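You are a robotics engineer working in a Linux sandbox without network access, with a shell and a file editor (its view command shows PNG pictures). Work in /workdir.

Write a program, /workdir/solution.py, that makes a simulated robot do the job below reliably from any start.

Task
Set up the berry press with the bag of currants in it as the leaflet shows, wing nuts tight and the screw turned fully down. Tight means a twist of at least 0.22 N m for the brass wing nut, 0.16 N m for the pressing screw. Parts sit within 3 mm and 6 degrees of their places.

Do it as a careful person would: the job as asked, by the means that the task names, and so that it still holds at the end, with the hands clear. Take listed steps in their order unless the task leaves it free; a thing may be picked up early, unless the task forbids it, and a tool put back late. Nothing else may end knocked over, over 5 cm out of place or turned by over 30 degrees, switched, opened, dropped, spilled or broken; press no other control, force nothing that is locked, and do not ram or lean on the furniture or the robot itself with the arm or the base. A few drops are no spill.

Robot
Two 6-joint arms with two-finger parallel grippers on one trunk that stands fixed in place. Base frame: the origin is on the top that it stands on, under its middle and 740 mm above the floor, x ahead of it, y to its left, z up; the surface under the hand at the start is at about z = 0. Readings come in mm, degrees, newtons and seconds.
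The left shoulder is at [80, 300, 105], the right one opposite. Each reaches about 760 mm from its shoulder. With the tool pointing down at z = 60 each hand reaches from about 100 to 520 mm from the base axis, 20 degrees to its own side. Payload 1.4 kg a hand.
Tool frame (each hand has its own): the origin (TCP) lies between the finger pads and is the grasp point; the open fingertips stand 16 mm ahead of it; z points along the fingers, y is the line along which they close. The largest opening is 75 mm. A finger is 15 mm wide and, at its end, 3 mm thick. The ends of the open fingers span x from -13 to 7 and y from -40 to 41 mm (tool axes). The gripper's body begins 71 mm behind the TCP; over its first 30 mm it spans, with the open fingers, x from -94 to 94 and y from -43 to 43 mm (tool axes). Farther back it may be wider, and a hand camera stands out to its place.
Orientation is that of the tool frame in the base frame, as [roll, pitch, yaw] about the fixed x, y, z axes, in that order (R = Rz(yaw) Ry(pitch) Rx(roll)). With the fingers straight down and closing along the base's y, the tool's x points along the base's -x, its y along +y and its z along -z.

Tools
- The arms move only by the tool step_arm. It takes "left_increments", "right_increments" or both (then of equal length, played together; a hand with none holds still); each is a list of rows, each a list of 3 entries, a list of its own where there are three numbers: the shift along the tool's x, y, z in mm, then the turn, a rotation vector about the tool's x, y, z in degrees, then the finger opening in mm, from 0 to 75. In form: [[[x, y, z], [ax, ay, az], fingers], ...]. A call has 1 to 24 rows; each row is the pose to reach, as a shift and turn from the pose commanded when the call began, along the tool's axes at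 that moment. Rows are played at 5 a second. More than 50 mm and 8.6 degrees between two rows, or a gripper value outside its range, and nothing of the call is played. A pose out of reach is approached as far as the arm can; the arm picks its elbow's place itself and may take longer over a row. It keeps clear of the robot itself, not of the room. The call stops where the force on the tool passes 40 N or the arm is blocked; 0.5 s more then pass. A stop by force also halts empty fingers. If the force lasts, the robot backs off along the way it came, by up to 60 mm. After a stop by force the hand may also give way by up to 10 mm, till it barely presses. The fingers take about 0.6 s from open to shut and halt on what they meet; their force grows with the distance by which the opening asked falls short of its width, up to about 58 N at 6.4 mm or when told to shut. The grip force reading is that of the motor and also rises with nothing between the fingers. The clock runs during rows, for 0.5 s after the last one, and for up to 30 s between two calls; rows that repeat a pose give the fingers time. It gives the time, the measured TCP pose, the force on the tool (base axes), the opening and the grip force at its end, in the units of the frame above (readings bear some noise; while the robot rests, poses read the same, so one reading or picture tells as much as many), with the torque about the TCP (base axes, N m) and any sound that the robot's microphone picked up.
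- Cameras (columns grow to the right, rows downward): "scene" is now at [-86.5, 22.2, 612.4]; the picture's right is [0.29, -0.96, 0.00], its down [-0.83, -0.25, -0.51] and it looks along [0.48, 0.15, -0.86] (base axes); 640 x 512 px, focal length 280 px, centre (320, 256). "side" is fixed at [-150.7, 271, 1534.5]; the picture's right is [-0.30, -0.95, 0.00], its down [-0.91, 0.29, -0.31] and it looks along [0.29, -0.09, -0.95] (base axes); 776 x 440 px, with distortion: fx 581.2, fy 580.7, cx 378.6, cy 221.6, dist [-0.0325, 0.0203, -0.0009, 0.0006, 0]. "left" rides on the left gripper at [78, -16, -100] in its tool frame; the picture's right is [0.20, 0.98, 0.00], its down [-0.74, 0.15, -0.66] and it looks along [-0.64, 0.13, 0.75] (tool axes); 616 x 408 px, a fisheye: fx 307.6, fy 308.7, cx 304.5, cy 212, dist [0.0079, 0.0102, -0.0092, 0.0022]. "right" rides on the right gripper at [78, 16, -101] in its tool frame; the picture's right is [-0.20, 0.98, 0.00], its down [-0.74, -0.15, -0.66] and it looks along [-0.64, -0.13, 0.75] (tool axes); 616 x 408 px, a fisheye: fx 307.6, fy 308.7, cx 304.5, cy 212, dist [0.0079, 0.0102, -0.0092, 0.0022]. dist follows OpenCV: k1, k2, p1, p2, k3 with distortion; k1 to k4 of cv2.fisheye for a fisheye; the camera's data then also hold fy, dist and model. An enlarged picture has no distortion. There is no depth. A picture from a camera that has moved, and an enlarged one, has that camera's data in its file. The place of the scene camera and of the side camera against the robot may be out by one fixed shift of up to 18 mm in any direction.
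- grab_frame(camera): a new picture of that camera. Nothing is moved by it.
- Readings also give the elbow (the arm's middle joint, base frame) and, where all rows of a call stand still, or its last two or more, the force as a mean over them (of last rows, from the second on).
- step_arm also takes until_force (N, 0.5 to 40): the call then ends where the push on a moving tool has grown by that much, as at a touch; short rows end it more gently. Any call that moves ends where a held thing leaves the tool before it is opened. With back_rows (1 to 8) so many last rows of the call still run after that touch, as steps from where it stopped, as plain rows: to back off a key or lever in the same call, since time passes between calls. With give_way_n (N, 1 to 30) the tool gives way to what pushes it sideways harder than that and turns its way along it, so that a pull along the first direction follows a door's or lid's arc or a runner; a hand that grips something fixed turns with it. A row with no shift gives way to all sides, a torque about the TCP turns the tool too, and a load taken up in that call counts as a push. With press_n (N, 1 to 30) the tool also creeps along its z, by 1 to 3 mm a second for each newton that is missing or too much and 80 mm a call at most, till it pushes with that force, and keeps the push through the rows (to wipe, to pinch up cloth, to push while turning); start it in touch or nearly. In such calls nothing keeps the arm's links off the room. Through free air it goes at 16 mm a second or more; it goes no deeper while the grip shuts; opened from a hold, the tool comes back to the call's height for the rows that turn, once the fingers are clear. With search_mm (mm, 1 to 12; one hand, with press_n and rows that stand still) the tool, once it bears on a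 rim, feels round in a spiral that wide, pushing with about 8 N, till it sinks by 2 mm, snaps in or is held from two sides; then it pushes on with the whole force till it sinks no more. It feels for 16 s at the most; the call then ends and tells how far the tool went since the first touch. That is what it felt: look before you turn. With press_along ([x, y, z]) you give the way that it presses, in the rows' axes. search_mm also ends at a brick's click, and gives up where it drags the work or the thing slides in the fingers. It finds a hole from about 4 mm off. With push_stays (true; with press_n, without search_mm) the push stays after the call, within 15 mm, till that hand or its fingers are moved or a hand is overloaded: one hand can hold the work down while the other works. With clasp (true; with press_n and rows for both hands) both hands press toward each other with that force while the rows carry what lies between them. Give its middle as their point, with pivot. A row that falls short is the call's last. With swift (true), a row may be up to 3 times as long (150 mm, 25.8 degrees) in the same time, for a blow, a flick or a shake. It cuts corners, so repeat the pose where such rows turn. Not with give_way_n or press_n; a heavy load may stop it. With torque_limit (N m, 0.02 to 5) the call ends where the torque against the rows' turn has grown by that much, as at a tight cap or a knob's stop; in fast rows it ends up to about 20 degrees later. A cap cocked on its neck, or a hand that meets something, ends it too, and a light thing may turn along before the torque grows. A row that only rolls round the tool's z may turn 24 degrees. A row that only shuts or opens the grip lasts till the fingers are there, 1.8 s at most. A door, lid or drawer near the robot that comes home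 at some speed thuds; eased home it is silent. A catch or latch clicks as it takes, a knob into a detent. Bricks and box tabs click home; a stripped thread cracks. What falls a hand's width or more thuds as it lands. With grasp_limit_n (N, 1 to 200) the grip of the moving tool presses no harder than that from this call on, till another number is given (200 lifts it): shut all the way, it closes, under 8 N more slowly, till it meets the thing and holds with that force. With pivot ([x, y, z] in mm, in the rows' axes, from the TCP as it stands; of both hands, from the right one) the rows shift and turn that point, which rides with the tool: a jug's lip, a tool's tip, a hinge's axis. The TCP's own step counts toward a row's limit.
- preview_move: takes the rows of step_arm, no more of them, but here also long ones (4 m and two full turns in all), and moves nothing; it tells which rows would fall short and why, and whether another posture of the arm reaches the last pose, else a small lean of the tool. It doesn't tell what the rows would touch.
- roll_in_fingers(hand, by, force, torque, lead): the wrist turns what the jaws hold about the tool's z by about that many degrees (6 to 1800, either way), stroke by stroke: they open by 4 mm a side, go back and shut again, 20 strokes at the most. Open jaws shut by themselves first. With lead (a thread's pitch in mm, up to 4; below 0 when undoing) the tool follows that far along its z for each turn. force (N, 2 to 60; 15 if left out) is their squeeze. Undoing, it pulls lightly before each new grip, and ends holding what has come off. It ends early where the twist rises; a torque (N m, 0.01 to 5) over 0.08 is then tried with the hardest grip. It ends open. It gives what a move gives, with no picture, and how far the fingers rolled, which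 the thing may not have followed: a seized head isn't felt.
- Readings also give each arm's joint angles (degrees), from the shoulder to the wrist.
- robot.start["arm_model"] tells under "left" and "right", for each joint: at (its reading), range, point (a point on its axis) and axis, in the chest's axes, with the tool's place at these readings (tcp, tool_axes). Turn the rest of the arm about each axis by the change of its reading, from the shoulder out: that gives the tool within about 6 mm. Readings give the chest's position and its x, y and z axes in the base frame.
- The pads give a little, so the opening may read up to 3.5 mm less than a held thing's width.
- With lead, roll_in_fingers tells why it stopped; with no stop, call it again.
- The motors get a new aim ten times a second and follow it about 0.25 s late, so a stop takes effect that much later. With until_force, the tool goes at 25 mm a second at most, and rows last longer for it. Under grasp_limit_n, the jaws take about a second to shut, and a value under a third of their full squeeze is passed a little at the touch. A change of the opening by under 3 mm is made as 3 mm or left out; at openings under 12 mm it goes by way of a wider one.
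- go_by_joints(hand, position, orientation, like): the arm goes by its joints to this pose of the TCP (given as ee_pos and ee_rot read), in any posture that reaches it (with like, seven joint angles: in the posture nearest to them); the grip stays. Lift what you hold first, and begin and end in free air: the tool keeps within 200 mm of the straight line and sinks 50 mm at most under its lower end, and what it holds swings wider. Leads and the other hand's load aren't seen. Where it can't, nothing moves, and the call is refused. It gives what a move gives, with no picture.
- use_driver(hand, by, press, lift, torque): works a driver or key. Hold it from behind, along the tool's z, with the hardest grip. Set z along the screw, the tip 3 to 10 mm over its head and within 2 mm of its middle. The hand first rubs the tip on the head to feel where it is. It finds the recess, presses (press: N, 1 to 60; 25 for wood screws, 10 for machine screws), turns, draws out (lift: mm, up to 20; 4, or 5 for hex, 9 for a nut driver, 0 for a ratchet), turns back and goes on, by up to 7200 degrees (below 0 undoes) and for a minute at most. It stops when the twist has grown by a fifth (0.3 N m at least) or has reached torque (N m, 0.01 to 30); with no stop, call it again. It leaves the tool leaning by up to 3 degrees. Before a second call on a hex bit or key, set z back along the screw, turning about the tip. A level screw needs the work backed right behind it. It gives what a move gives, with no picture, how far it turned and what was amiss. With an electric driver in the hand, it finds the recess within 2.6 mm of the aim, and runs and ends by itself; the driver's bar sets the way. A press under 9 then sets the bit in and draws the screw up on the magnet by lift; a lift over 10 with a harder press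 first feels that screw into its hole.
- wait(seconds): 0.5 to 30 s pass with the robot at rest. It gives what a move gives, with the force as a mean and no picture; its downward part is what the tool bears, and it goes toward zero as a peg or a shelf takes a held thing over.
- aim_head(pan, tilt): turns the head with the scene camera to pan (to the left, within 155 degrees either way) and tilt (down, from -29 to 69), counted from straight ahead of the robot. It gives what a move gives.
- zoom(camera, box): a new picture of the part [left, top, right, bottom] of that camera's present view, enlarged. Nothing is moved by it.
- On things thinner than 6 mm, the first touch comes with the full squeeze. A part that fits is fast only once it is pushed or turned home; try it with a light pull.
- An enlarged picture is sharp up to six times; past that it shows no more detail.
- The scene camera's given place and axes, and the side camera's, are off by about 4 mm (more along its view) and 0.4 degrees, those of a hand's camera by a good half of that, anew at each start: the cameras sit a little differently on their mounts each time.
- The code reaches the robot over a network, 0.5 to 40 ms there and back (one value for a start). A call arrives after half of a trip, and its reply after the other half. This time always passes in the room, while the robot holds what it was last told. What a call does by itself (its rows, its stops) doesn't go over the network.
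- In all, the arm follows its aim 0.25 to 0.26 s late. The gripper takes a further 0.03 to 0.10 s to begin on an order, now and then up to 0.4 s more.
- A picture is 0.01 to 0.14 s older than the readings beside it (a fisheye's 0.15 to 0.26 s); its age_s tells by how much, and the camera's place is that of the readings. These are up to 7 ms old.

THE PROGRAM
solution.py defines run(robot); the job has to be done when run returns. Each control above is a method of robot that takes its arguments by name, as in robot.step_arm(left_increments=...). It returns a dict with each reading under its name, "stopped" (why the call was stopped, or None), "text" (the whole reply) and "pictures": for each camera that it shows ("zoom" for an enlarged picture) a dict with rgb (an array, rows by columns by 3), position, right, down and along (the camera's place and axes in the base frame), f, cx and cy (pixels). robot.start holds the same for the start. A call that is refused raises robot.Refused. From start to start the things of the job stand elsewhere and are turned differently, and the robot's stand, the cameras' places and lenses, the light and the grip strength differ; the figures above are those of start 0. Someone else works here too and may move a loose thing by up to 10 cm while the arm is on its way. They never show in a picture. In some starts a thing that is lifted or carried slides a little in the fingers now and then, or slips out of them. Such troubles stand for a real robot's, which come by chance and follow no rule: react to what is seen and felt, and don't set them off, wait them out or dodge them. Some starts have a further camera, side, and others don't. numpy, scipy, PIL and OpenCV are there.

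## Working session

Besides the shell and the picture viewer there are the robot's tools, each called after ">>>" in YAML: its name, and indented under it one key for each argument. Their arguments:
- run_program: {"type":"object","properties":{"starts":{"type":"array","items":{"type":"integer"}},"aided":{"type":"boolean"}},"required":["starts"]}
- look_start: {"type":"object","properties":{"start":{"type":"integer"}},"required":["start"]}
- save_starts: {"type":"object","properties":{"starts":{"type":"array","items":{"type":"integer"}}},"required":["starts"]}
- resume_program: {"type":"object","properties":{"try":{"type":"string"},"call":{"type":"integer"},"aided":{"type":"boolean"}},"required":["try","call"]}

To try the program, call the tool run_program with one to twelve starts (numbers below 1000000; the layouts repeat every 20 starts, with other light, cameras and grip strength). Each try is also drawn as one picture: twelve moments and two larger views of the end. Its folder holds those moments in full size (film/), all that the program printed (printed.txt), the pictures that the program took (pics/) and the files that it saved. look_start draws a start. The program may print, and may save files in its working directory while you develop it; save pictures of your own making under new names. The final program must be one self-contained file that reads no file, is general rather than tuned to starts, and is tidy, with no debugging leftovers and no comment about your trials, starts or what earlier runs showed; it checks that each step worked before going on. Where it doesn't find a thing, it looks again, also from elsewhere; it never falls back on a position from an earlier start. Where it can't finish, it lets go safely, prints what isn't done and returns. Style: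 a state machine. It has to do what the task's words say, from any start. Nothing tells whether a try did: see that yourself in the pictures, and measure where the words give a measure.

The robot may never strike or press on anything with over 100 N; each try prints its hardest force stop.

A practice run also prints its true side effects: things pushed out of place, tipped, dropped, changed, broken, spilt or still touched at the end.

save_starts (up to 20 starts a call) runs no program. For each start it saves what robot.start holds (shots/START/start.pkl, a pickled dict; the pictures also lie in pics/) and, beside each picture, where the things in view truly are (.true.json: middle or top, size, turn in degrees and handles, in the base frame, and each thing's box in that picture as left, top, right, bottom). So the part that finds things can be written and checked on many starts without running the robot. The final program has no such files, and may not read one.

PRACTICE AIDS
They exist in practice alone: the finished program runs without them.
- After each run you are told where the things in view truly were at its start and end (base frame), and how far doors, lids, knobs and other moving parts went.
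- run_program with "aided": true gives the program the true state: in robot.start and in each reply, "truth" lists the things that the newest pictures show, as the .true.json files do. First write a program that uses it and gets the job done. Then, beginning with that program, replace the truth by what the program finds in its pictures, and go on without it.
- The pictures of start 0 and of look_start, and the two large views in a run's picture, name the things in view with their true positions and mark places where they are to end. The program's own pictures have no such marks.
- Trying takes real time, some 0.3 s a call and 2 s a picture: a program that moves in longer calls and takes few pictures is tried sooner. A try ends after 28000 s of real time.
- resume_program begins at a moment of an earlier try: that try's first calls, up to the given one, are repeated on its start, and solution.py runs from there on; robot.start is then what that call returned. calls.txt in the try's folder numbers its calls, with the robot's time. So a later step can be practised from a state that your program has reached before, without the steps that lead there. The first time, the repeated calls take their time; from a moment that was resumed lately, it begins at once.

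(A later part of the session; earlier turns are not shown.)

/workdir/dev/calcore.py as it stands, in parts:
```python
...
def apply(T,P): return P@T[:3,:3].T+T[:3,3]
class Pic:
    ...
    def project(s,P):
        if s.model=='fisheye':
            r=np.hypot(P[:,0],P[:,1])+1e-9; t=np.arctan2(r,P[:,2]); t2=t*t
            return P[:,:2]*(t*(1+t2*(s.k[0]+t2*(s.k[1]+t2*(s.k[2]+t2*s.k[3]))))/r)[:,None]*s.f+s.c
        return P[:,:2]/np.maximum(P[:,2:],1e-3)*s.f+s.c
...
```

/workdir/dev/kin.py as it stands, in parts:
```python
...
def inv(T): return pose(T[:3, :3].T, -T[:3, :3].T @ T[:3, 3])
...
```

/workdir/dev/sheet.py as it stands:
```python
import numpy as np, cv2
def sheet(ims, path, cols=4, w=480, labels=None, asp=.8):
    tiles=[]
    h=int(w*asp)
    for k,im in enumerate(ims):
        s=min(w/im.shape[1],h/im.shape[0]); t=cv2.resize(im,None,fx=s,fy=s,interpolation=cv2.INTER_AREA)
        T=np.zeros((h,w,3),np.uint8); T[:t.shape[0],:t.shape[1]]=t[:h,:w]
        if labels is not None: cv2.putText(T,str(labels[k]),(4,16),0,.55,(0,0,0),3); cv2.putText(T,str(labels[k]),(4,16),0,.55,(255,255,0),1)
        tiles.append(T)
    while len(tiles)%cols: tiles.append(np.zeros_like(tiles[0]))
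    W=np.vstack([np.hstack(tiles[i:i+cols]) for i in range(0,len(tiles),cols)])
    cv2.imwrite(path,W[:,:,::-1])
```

```bash
cd /workdir; cat dev/c8.py
```

```text
from calshapes import *
from scipy.optimize import least_squares
D=pickle.load(open('calposes.pkl','rb'))
def frames(hand,q):
    T=pose(rz(q[0]),(60,300*SIDE[hand],105)); F=[T]
    for R,p in ((ry(q[1]),(20,0,0)),(ry(q[2]-90),(0,0,264)),(ry(q[3]-90),(245,0,60)),(rx(q[4]),(0,0,-74)),(rz(q[5]),(0,0,0))):
        T=T@pose(R,p); F.append(T)
    return F
AX=[2,1,1,1,0,2]
MASS=[(1,1.3,(0,0,132)),(2,1.0,(122,0,55)),(3,.46,(20,0,-60)),(4,.35,(0,0,-10)),(5,.7,(0,0,-70))]
def torque(hand,q):
    F=frames(hand,q); t=np.zeros(6)
    for k,m,c in MASS:
        p=apply(F[k],np.array([c],float))[0]
        for j in range(k+1): t[j]+=F[j][:3,AX[j]]@np.cross(p-F[j][:3,3],[0,0,-9.81*m/1000])
    return t
def tw2(x): return pose(rot(np.radians(x[3:])),x[:3])
Q0=np.array([0,0,90,60,0,0])
def run(mode,verbose=True):
  res={}
  for st,(W0,rows) in D.items():
    R=[r for r in rows if r['q']>.55 and r['tag']!='grip']
    prev={}
    for r in rows:
        r['qr']=ik(r['hand'],r['read']); r['tau']=torque(r['hand'],r['qr']); d=r['qr']-prev.get(r['hand'],r['qr']); prev[r['hand']]=r['qr']; r['dir']=np.clip(d/.5,-1,1)
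    R=[r for r in R if r['tag']=='cal']
    n=54
    def model(x,r):
        p=x[3+n*(r['hand']=='right'):][:n]
        q=r['qr']+p[:6]+p[6:12]*r['tau']+p[12:18]*np.tanh(r['tau']/.05)+p[18:24]*r['dir']+p[36:42]*np.sin(np.radians(r['qr']-Q0))+p[42:48]*(np.cos(np.radians(r['qr']-Q0))-1)
        B=at(60,300*SIDE[r['hand']]); T=B@tw2(p[30:36])@inv(B)@fk(r['hand'],q)
        if 'l' in mode:
            F=frames(r['hand'],q); T[:3,3]+=F[0][:3,0]*p[48]+F[1][:3,2]*p[49]+F[2][:3,0]*p[50]+F[3][:3,2]*p[51]+F[0][:3,2]*p[52]+F[0][:3,1]*p[53]
        return inv(T@inv(r['M'])@tw2(p[24:30]))@W0@at(x[0],x[1],0,rz(x[2]))
    sig=np.r_[[2]*6,[1 if 'k' in mode else 1e-4]*6,[.5 if 'b' in mode else 1e-4]*6,[.5 if 'd' in mode else 1e-4]*6,[3]*3,[2 if 'm' in mode else .3]*3,[5 if 'g' in mode else 1e-4]*3,[1 if 'g' in mode else 1e-4]*3,[1 if 's' in mode else 1e-4]*12,[3 if 'l' in mode else 1e-4]*6]
    sig=np.r_[30,30,1,sig,sig]
    def err(x,r):
        E=inv(model(x,r))@r['T']; return np.r_[apply(E,np.array([[0,0,60.]]))[0]-[0,0,60],np.degrees(rotvec(E[:3,:3]))]
    f=lambda z:np.r_[np.concatenate([err(z*sig,r)/[.7,.7,.7,.15,.15,.15] for r in R]),z]
    z=least_squares(f,np.zeros(len(sig)),loss='soft_l1',f_scale=2,max_nfev=6).x; s=least_squares(f,z,loss='cauchy',f_scale=2,max_nfev=10); x=s.x*sig; print('cost',round(s.cost,1),end=' ')
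    E=np.array([err(x,r) for r in R]); print(mode,st,len(R),'rms',1.48*np.median(abs(E),0),'W',W0[:2,3]+x[:2],x[2])
    if 'p' in mode:
        for r,e in zip(R,E): print(r['hand'][0],r['qr'].round(),e,round(r['q'],2))
        return
    if verbose:
        for k in range(2):
            p=x[3+n*k:][:n]; print('   o',p[:6],'k',p[7:11],'m',p[24:27],*(('g',p[30:36]) if 'g' in mode else ()),*(('s',p[36:48]) if 's' in mode else ()),*(('l',p[48:]) if 'l' in mode else ()))
        for h in SIDE:
            e=np.array([(W0@at(x[0],x[1],0,rz(x[2]))@inv(r['T'])@r['M'])[:3,3]-r['read'][:3,3] for r in R if r['hand']==h]); print('     tcp err',e.mean(0),e.std(0),end='')
        print()
    res[st]=(x,[model(x,r) for r in rows])
  return res
if __name__=='__main__':
    if sys.argv[1]=='refit':
        res=run('k',False); sh=make('base')
        for st,(W0,rows) in D.items():
            L=[l for l in pickle.load(open(f'/workdir/runs/005_start{st}/log.pkl','rb')) if l[0] in('cal','lash','grip')]
            for r,T,l in zip(rows,res[st][1],L):
                if r['q']>.55: continue
                pic=Pic(l[2]); occ=[(gripper(l[3][l[1]+'_finger_gap']),r['M'])]
                sc,T=ray_align(pic,sh,T,occ,12,pitch=4); v=dict(pic=pic,T=T,occ=occ); bundle('base',[v],[],sigmas=(3,2,1.2,.8,.7),verbose=False,pitch=2)
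                if v['q']>r['q']: r.update(q=v['q'],T=v['T'])
        pickle.dump(D,open('calposes.pkl','wb'))
    else:
        for m in sys.argv[1:]: run(m,'v' in m)
```

```bash
cd /workdir/dev; export OMP_NUM_THREADS=1; python3 -c "
import pickle,sys
from sheet import *
L=pickle.load(open('../runs/004_start0/log.pkl','rb'))
print([(i,l[0],l[1]) for i,l in enumerate(L)])
idx=[i for i,l in enumerate(L) if l[1] in('left','right') and not l[0].endswith('_full')]
sheet([L[i][2]['rgb'] for i in idx[:24]],'../m.png',6,320,[f'{i} {L[i][0]}' for i in idx[:24]],1)
"; ls ../runs/002_start0/pics
```

```text
[(0, 'full', 'scene'), (1, 'grid', 'scene'), (2, 'halfa', 'scene'), (3, 'halfb', 'scene'), (4, 'bag', 'scene'), (5, 'disc', 'scene'), (6, 'yoke', 'scene'), (7, 'nuta', 'scene'), (8, 'nutb', 'scene'), (9, 'screw', 'scene'), (10, 'holder', 'scene'), (11, 'base', 'scene'), (12, 'full', 'scene'), (13, 'grid', 'scene'), (14, 'halfa', 'scene'), (15, 'halfb', 'scene'), (16, 'bag', 'scene'), (17, 'disc', 'scene'), (18, 'yoke', 'scene'), (19, 'nuta', 'scene'), (20, 'nutb', 'scene'), (21, 'screw', 'scene'), (22, 'holder', 'scene'), (23, 'base', 'scene'), (24, 'full', 'scene'), (25, 'grid', 'scene'), (26, 'halfa', 'scene'), (27, 'bag', 'scene'), (28, 'disc', 'scene'), (29, 'yoke', 'scene'), (30, 'nuta', 'scene'), (31, 'nutb', 'scene'), (32, 'screw', 'scene'), (33, 'holder', 'scene'), (34, 'base', 'scene'), (35, 'grid', 'side'), (36, 'halfa', 'side'), (37, 'halfb', 'side'), (38, 'bag', 'side'), (39, 'disc', 'side'), (40, 'yoke', 'side'), (41, 'nuta', 'side'), (42, 'nutb', 'side'), (43, 'screw', 'side'), (44, 'holder', 'side'), (45, 'base', 'side'), (46, 'grid', 'left'), (47, 'grid_full', 'left'), (48, 'grid', 'left'), (49, 'grid_full', 'left'), (50, 'grid', 'left'), (51, 'grid_full', 'left'),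 (52, 'halfa', 'left'), (53, 'halfa_full', 'left'), (54, 'halfa', 'left'), (55, 'halfa_full', 'left'), (56, 'halfa', 'left'), (57, 'halfa_full', 'left'), (58, 'halfb', 'left'), (59, 'halfb_full', 'left'), (60, 'halfb', 'left'), (61, 'halfb_full', 'left'), (62, 'halfb', 'left'), (63, 'halfb_full', 'left'), (64, 'bag', 'left'), (65, 'bag_full', 'left'), (66, 'bag', 'left'), (67, 'bag_full', 'left'), (68, 'bag', 'left'), (69, 'bag_full', 'left'), (70, 'base', 'left'), (71, 'base_full', 'left'), (72, 'base', 'left'), (73, 'base_full', 'left'), (74, 'base', 'left'), (75, 'base_full', 'left'), (76, 'base', 'left'), (77, 'base_full', 'left'), (78, 'base', 'left'), (79, 'base_full', 'left'), (80, 'base', 'left'), (81, 'base_full', 'left'), (82, 'base', 'left'), (83, 'base_full', 'left'), (84, 'disc', 'right'), (85, 'disc_full', 'right'), (86, 'disc', 'right'), (87, 'disc_full', 'right'), (88, 'disc', 'right'), (89, 'disc_full', 'right'), (90, 'yoke', 'right'), (91, 'yoke_full', 'right'), (92, 'yoke', 'right'), (93, 'yoke_full', 'right'), (94, 'yoke', 'right'), (95, 'yoke_full', 'right'), (96, 'nuta', 'right'), (97, 'nuta_full', 'right'), (98, 'nuta', 'right'), (99, 'nuta_full', 'right'), (100, 'nuta', 'right'), (101, 'nuta_full', 'right'), (102, 'nutb', 'right'), (103, 'nutb_full', 'right'), (104, 'nutb', 'right'), (105, 'nutb_full', 'right'), (106, 'nutb', 'right'), (107, 'nutb_full', 'right'), (108, 'screw', 'right'), (109, 'screw_full', 'right'), (110, 'screw', 'right'), (111, 'screw_full', 'right'), (112, 'screw', 'right'), (113, 'screw_full', 'right'), (114, 'holder', 'right'), (115, 'holder_full', 'right'), (116, 'holder', 'right'), (117, 'holder_full', 'right'), (118, 'holder', 'right'), (119, 'holder_full', 'right'), (120, 'base', 'right'), (121, 'base_full', 'right'), (122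, 'base', 'right'), (123, 'base_full', 'right'), (124, 'base', 'right'), (125, 'base_full', 'right'), (126, 'base', 'right'), (127, 'base_full', 'right'), (128, 'base', 'right'), (129, 'base_full', 'right'), (130, 'base', 'right'), (131, 'base_full', 'right'), (132, 'base', 'right'), (133, 'base_full', 'right')]
000_left.json
000_left.png
000_right.json
000_right.png
000_scene.json
000_scene.png
000_side.json
000_side.png
001_zoom.json
001_zoom.png
002_zoom.json
002_zoom.png
003_zoom.json
003_zoom.png
004_zoom.json
004_zoom.png
005_zoom.json
005_zoom.png
006_zoom.json
006_zoom.png
007_zoom.json
007_zoom.png
008_zoom.json
008_zoom.png
009_zoom.json
009_zoom.png
010_zoom.json
010_zoom.png
011_zoom.json
011_zoom.png
```

View /workdir/m.png

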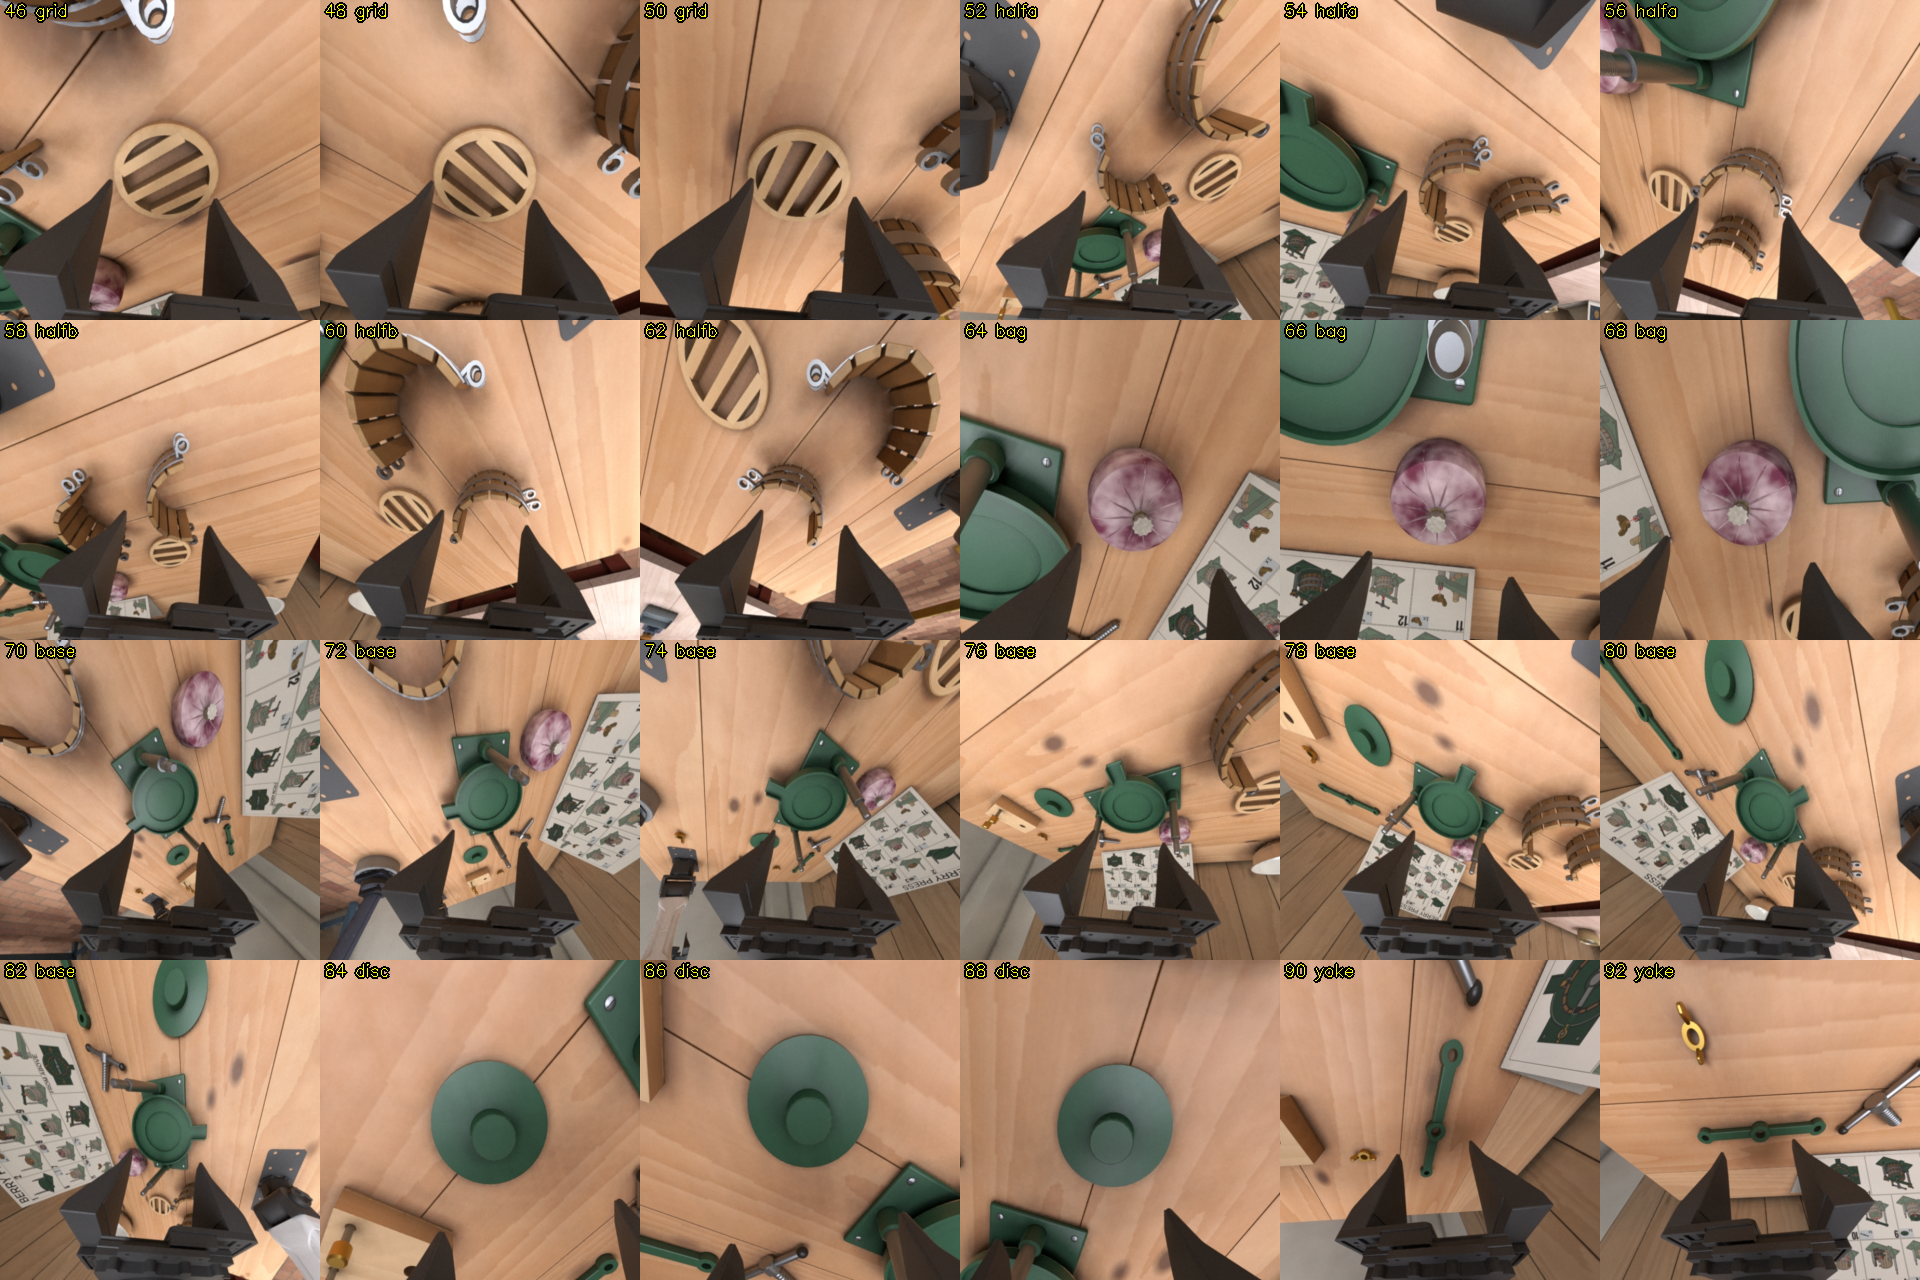

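```bash
cd /workdir/dev; python3 -c "
import cv2
from sheet import *
ims=[cv2.imread(f'../runs/002_start0/pics/{i:03d}_zoom.png')[:,:,::-1] for i in range(1,7)]
sheet(ims,'../m.png',3,640,list(range(1,7)))
"
```

```text
(no output)
```

View /workdir/m.png

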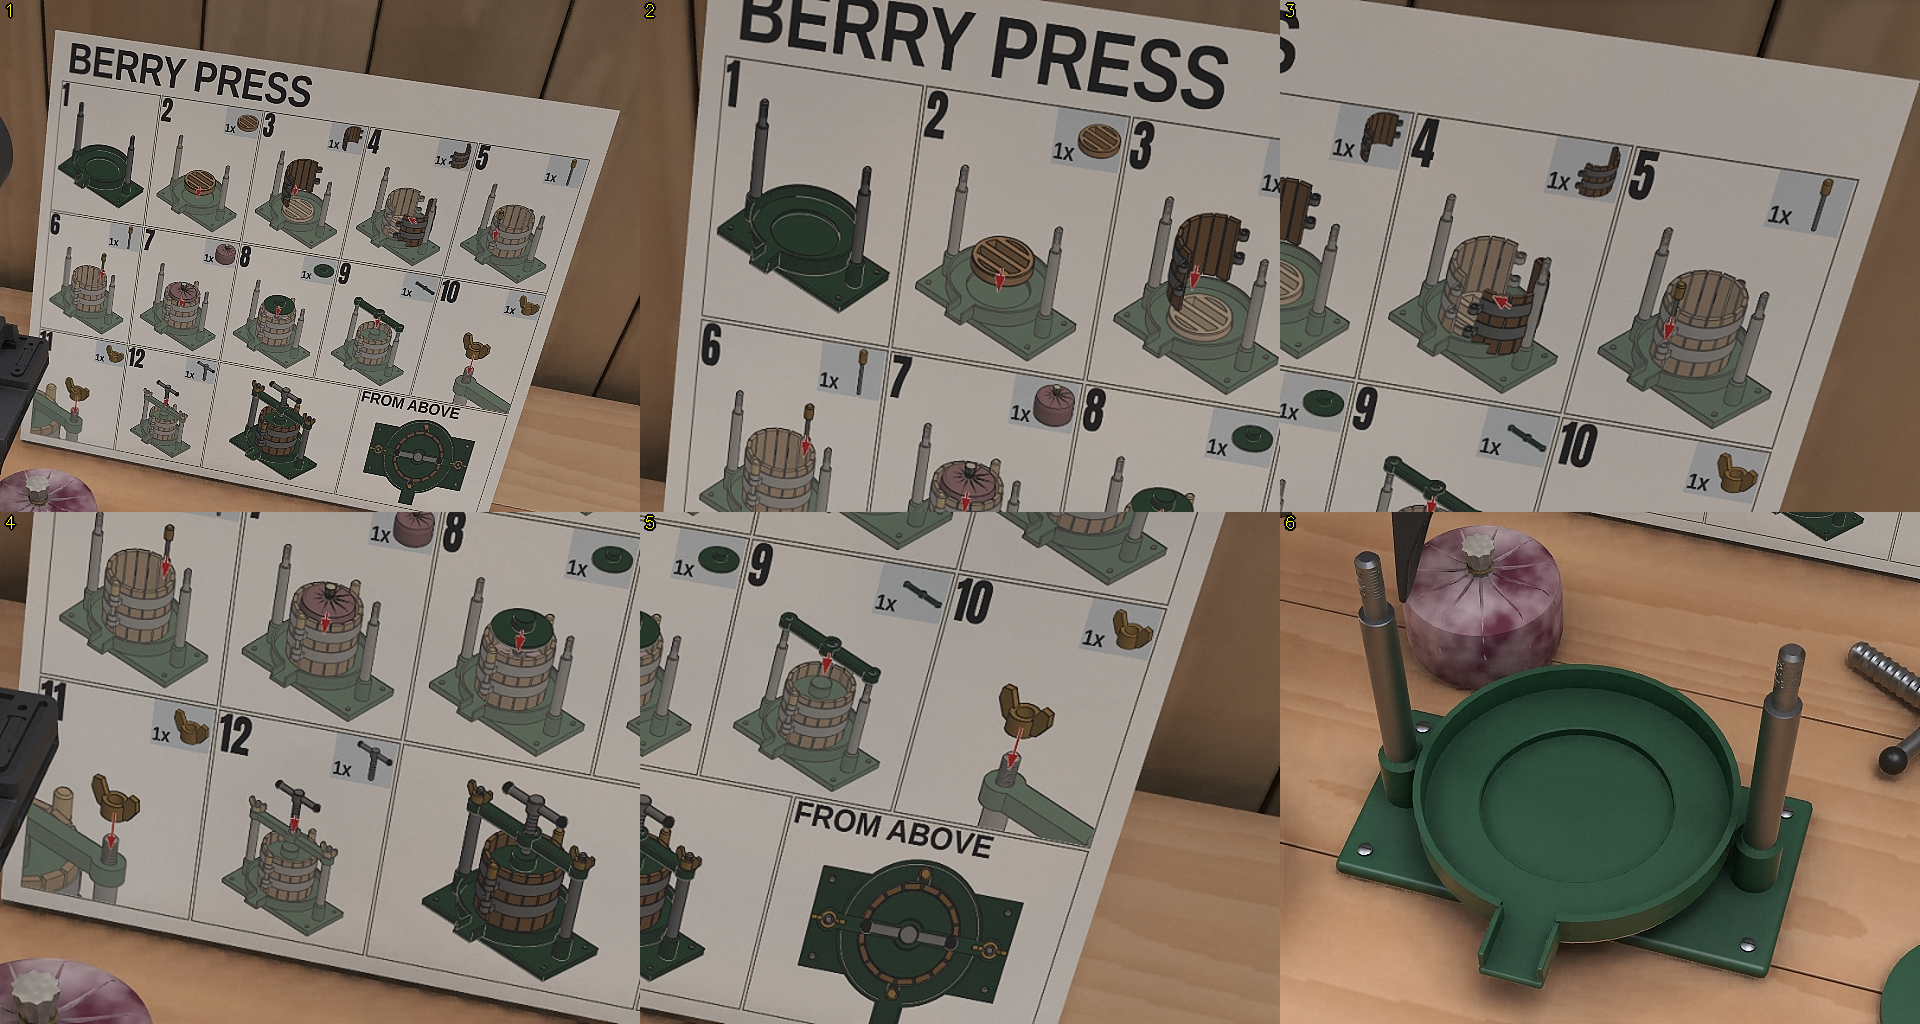

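```bash
cd /workdir/dev; python3 -c "
import cv2,glob
from sheet import *
fs=[f'../runs/002_start0/pics/{i:03d}_zoom.png' for i in range(7,12)]+sorted(glob.glob('../runs/003_start0/pics/*zoom.png'))
ims=[cv2.imread(f)[:,:,::-1] for f in fs]
sheet(ims,'../m.png',5,384,[f[8:11]+' '+f[-12:-9] for f in fs])
ims=[cv2.imread(f'../shots/{i}/pics/000_scene.png')[:,:,::-1] for i in range(20)]
sheet(ims,'../m0.png',5,384,list(range(20)))
"
```

```text
(no output)
```

View /workdir/m.png

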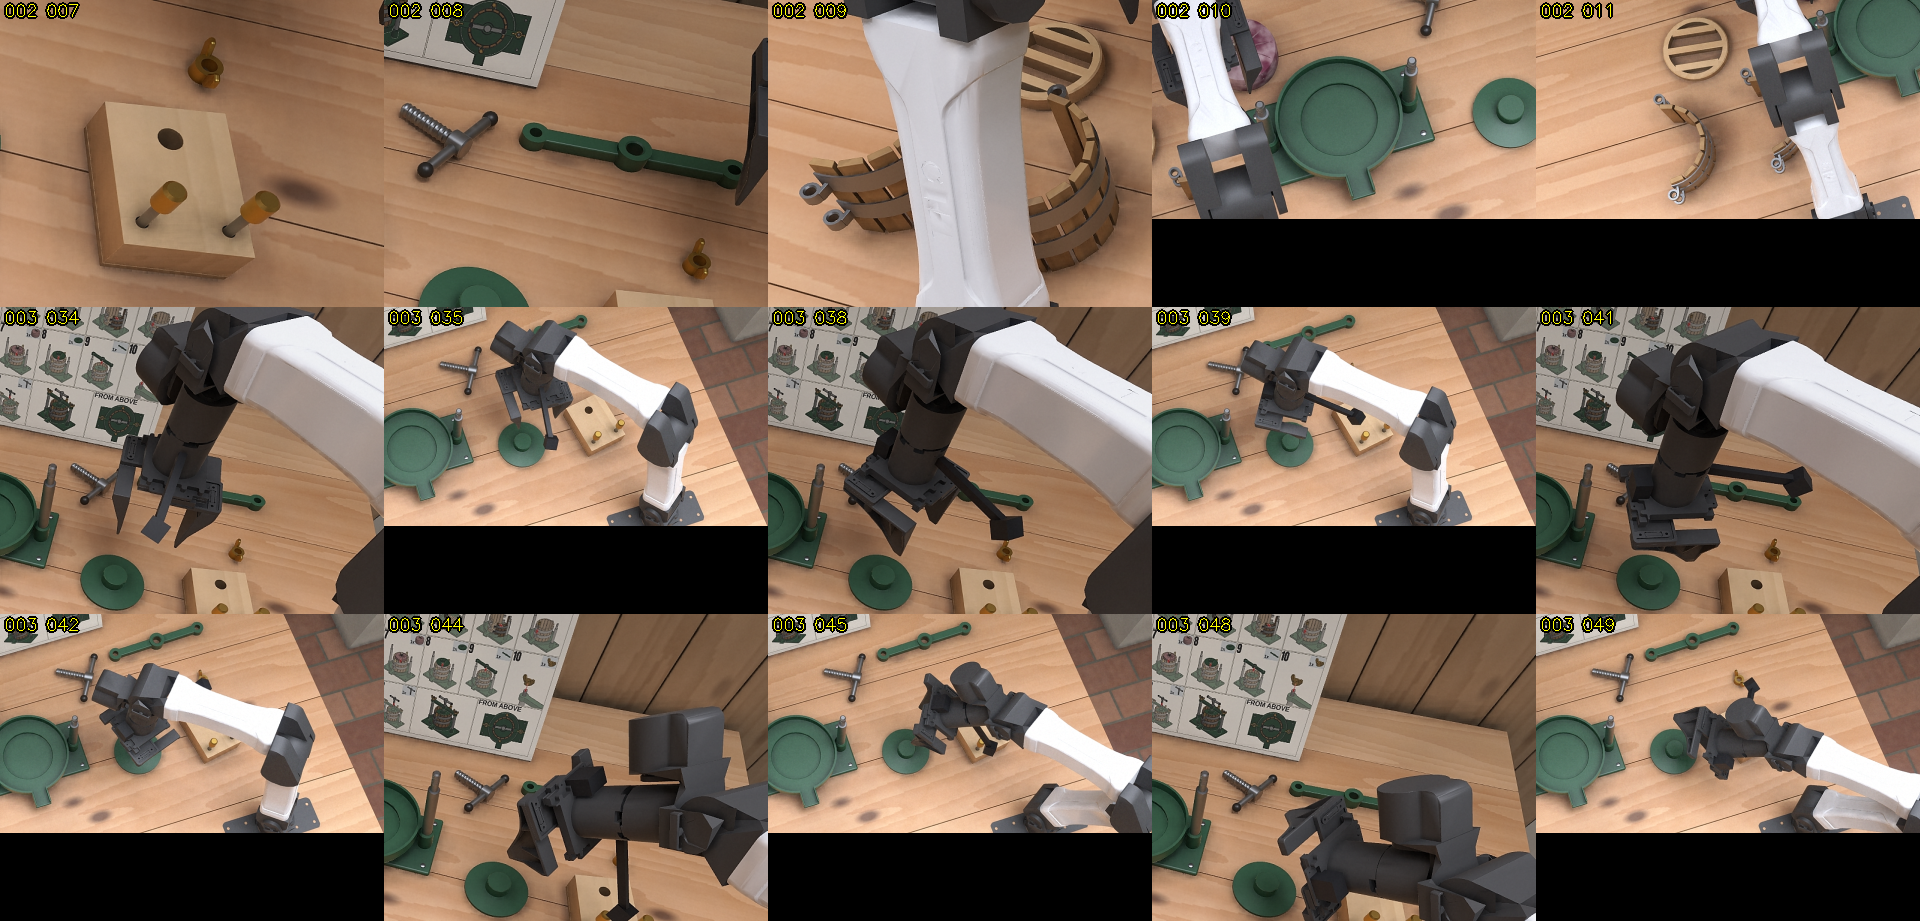

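View /workdir/m0.png

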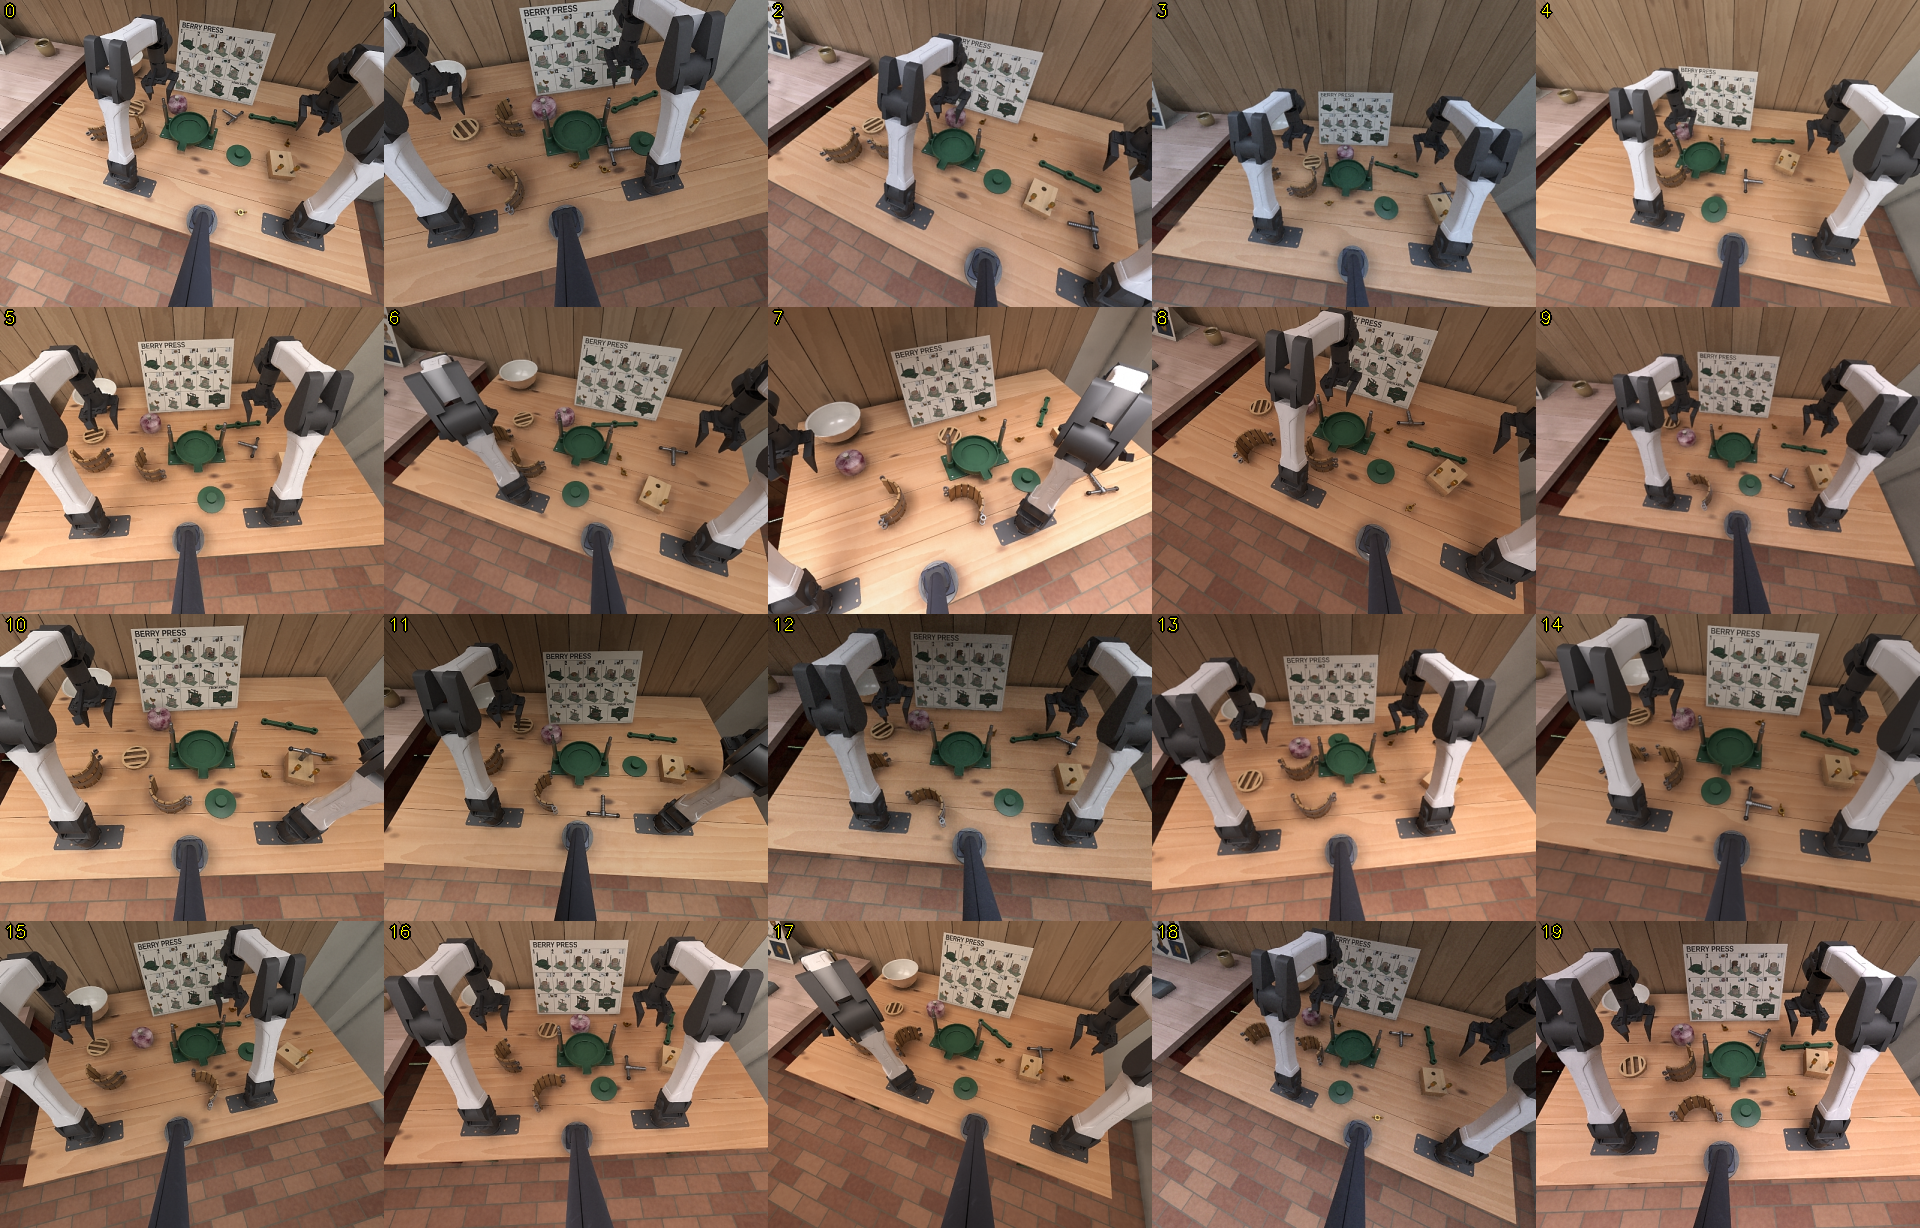

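```bash
cd /workdir/dev; export OMP_NUM_THREADS=1; cat > c11.py <<'E'
from calshapes import *
import json
from sheet import sheet
ims=[]
for s in range(20):
    st=pickle.load(open(f'../shots/{s}/start.pkl','rb')); p=st['pictures']['scene']
    th={}
    for cam in ('scene','side','left','right'):
        try:
            for t in json.load(open(f'../shots/{s}/pics/000_{cam}.true.json'))['things']: th[t['name']]=t
        except FileNotFoundError: pass
    print(s,np.round(p['position']),st['head pan, tilt'],round(p['f']),[(n[:12],t['centre'],t['yaw']) for n,t in th.items() if 'leaflet' in n or 'basin' in n], [n for n in th if not any(k in n for k in('leaflet','basin','grid','half','pin','bag','disc','yoke','nut','screw'))])
    if s in(17,7):
        pic=Pic(p)
        for z in (0,-740):
            xs,ys=np.meshgrid(np.arange(-1200,1200,4.),np.arange(1000,-400,-4.)); P=np.c_[ys.ravel(),-xs.ravel(),np.full(xs.size,z)]
            uv=pic.project(apply(inv(pic.pose),P)).reshape(xs.shape+(2,)).astype(np.float32); im=cv2.remap(p['rgb'],uv[...,0],uv[...,1],cv2.INTER_LINEAR)
            im[::50,::2]=255; im[::2,::50]=255; ims.append(im)
sheet(ims,'../m.png',2,900,None,350/600)
E
python3 c11.py
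```

```text
0 [-86.  22. 612.] [16.8, 59.7] 280 [('berry press ', [703.0, 104.0, 133.0], -90.0)] []
1 [-88. -17. 610.] [-12.8, 61.3] 327 [('berry press ', [627.0, -193.0, 133.0], -92.0), ('must basin', [640.0, 380.0, 43.0], -90.0)] []
2 [-82.  34. 621.] [23.3, 53.7] 311 [('berry press ', [716.0, 249.0, 133.0], -90.0)] []
3 [-67.  11. 632.] [6.6, 46.5] 249 [('berry press ', [694.0, 48.0, 133.0], -86.0), ('must basin', [690.0, 530.0, 43.0], -90.0)] []
4 [-73.  15. 624.] [9.7, 51.3] 262 [('berry press ', [699.0, 200.0, 133.0], -90.0)] []
5 [-81.  -5. 614.] [-3.8, 58.2] 284 [('must basin', [690.0, 430.0, 43.0], -90.0), ('berry press ', [707.0, -33.0, 133.0], -89.0)] []
6 [-85.  25. 615.] [18.2, 57.9] 284 [] []
7 [-80. -30. 621.] [-20.9, 53.4] 332 [('must basin', [690.0, 230.0, 43.0], -90.0)] []
8 [-90.  32. 612.] [24.4, 59.7] 301 [('berry press ', [699.0, 250.0, 133.0], -90.0)] []
9 [-83.  10. 614.] [7.3, 58.8] 242 [('berry press ', [712.0, 80.0, 133.0], -90.0), ('must basin', [690.0, 530.0, 43.0], -90.0)] []
10 [-83.  -2. 613.] [-1.8, 59.3] 322 [('must basin', [690.0, 430.0, 43.0], -90.0), ('berry press ', [691.0, -11.0, 133.0], -88.0)] []
11 [-81.   3. 614.] [2.5, 58.3] 281 [('must basin', [640.0, 480.0, 43.0], -90.0), ('berry press ', [637.0, -40.0, 133.0], -86.0)] []
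12 [-82.   5. 614.] [3.8, 58.6] 306 [('berry press ', [717.0, 83.0, 133.0], -90.0), ('must basin', [690.0, 530.0, 43.0], -90.0)] []
13 [-78.  -7. 618.] [-5.0, 55.6] 290 [('must basin', [690.0, 430.0, 43.0], -90.0), ('berry press ', [701.0, -14.0, 133.0], -93.0)] []
14 [-82.  10. 615.] [7.6, 58.0] 323 [('must basin', [690.0, 530.0, 43.0], -90.0), ('berry press ', [692.0, -16.0, 133.0], -90.0)] []
15 [-90. -16. 607.] [-12.8, 63.4] 268 [('must basin', [690.0, 330.0, 43.0], -90.0), ('berry press ', [699.0, -176.0, 133.0], -88.0)] []
16 [-84.  -3. 611.] [-2.0, 60.4] 288 [('must basin', [690.0, 430.0, 43.0], -90.0), ('berry press ', [704.0, -39.0, 133.0], -92.0)] []
17 [-92.  24. 608.] [19.7, 62.6] 264 [] []
18 [-92.  28. 609.] [22.1, 62.3] 261 [('berry press ', [706.0, 221.0, 133.0], -87.0)] []
19 [-80.  -2. 616.] [-1.6, 57.3] 315 [('must basin', [690.0, 430.0, 43.0], -90.0), ('berry press ', [704.0, -66.0, 133.0], -90.0)] []
```

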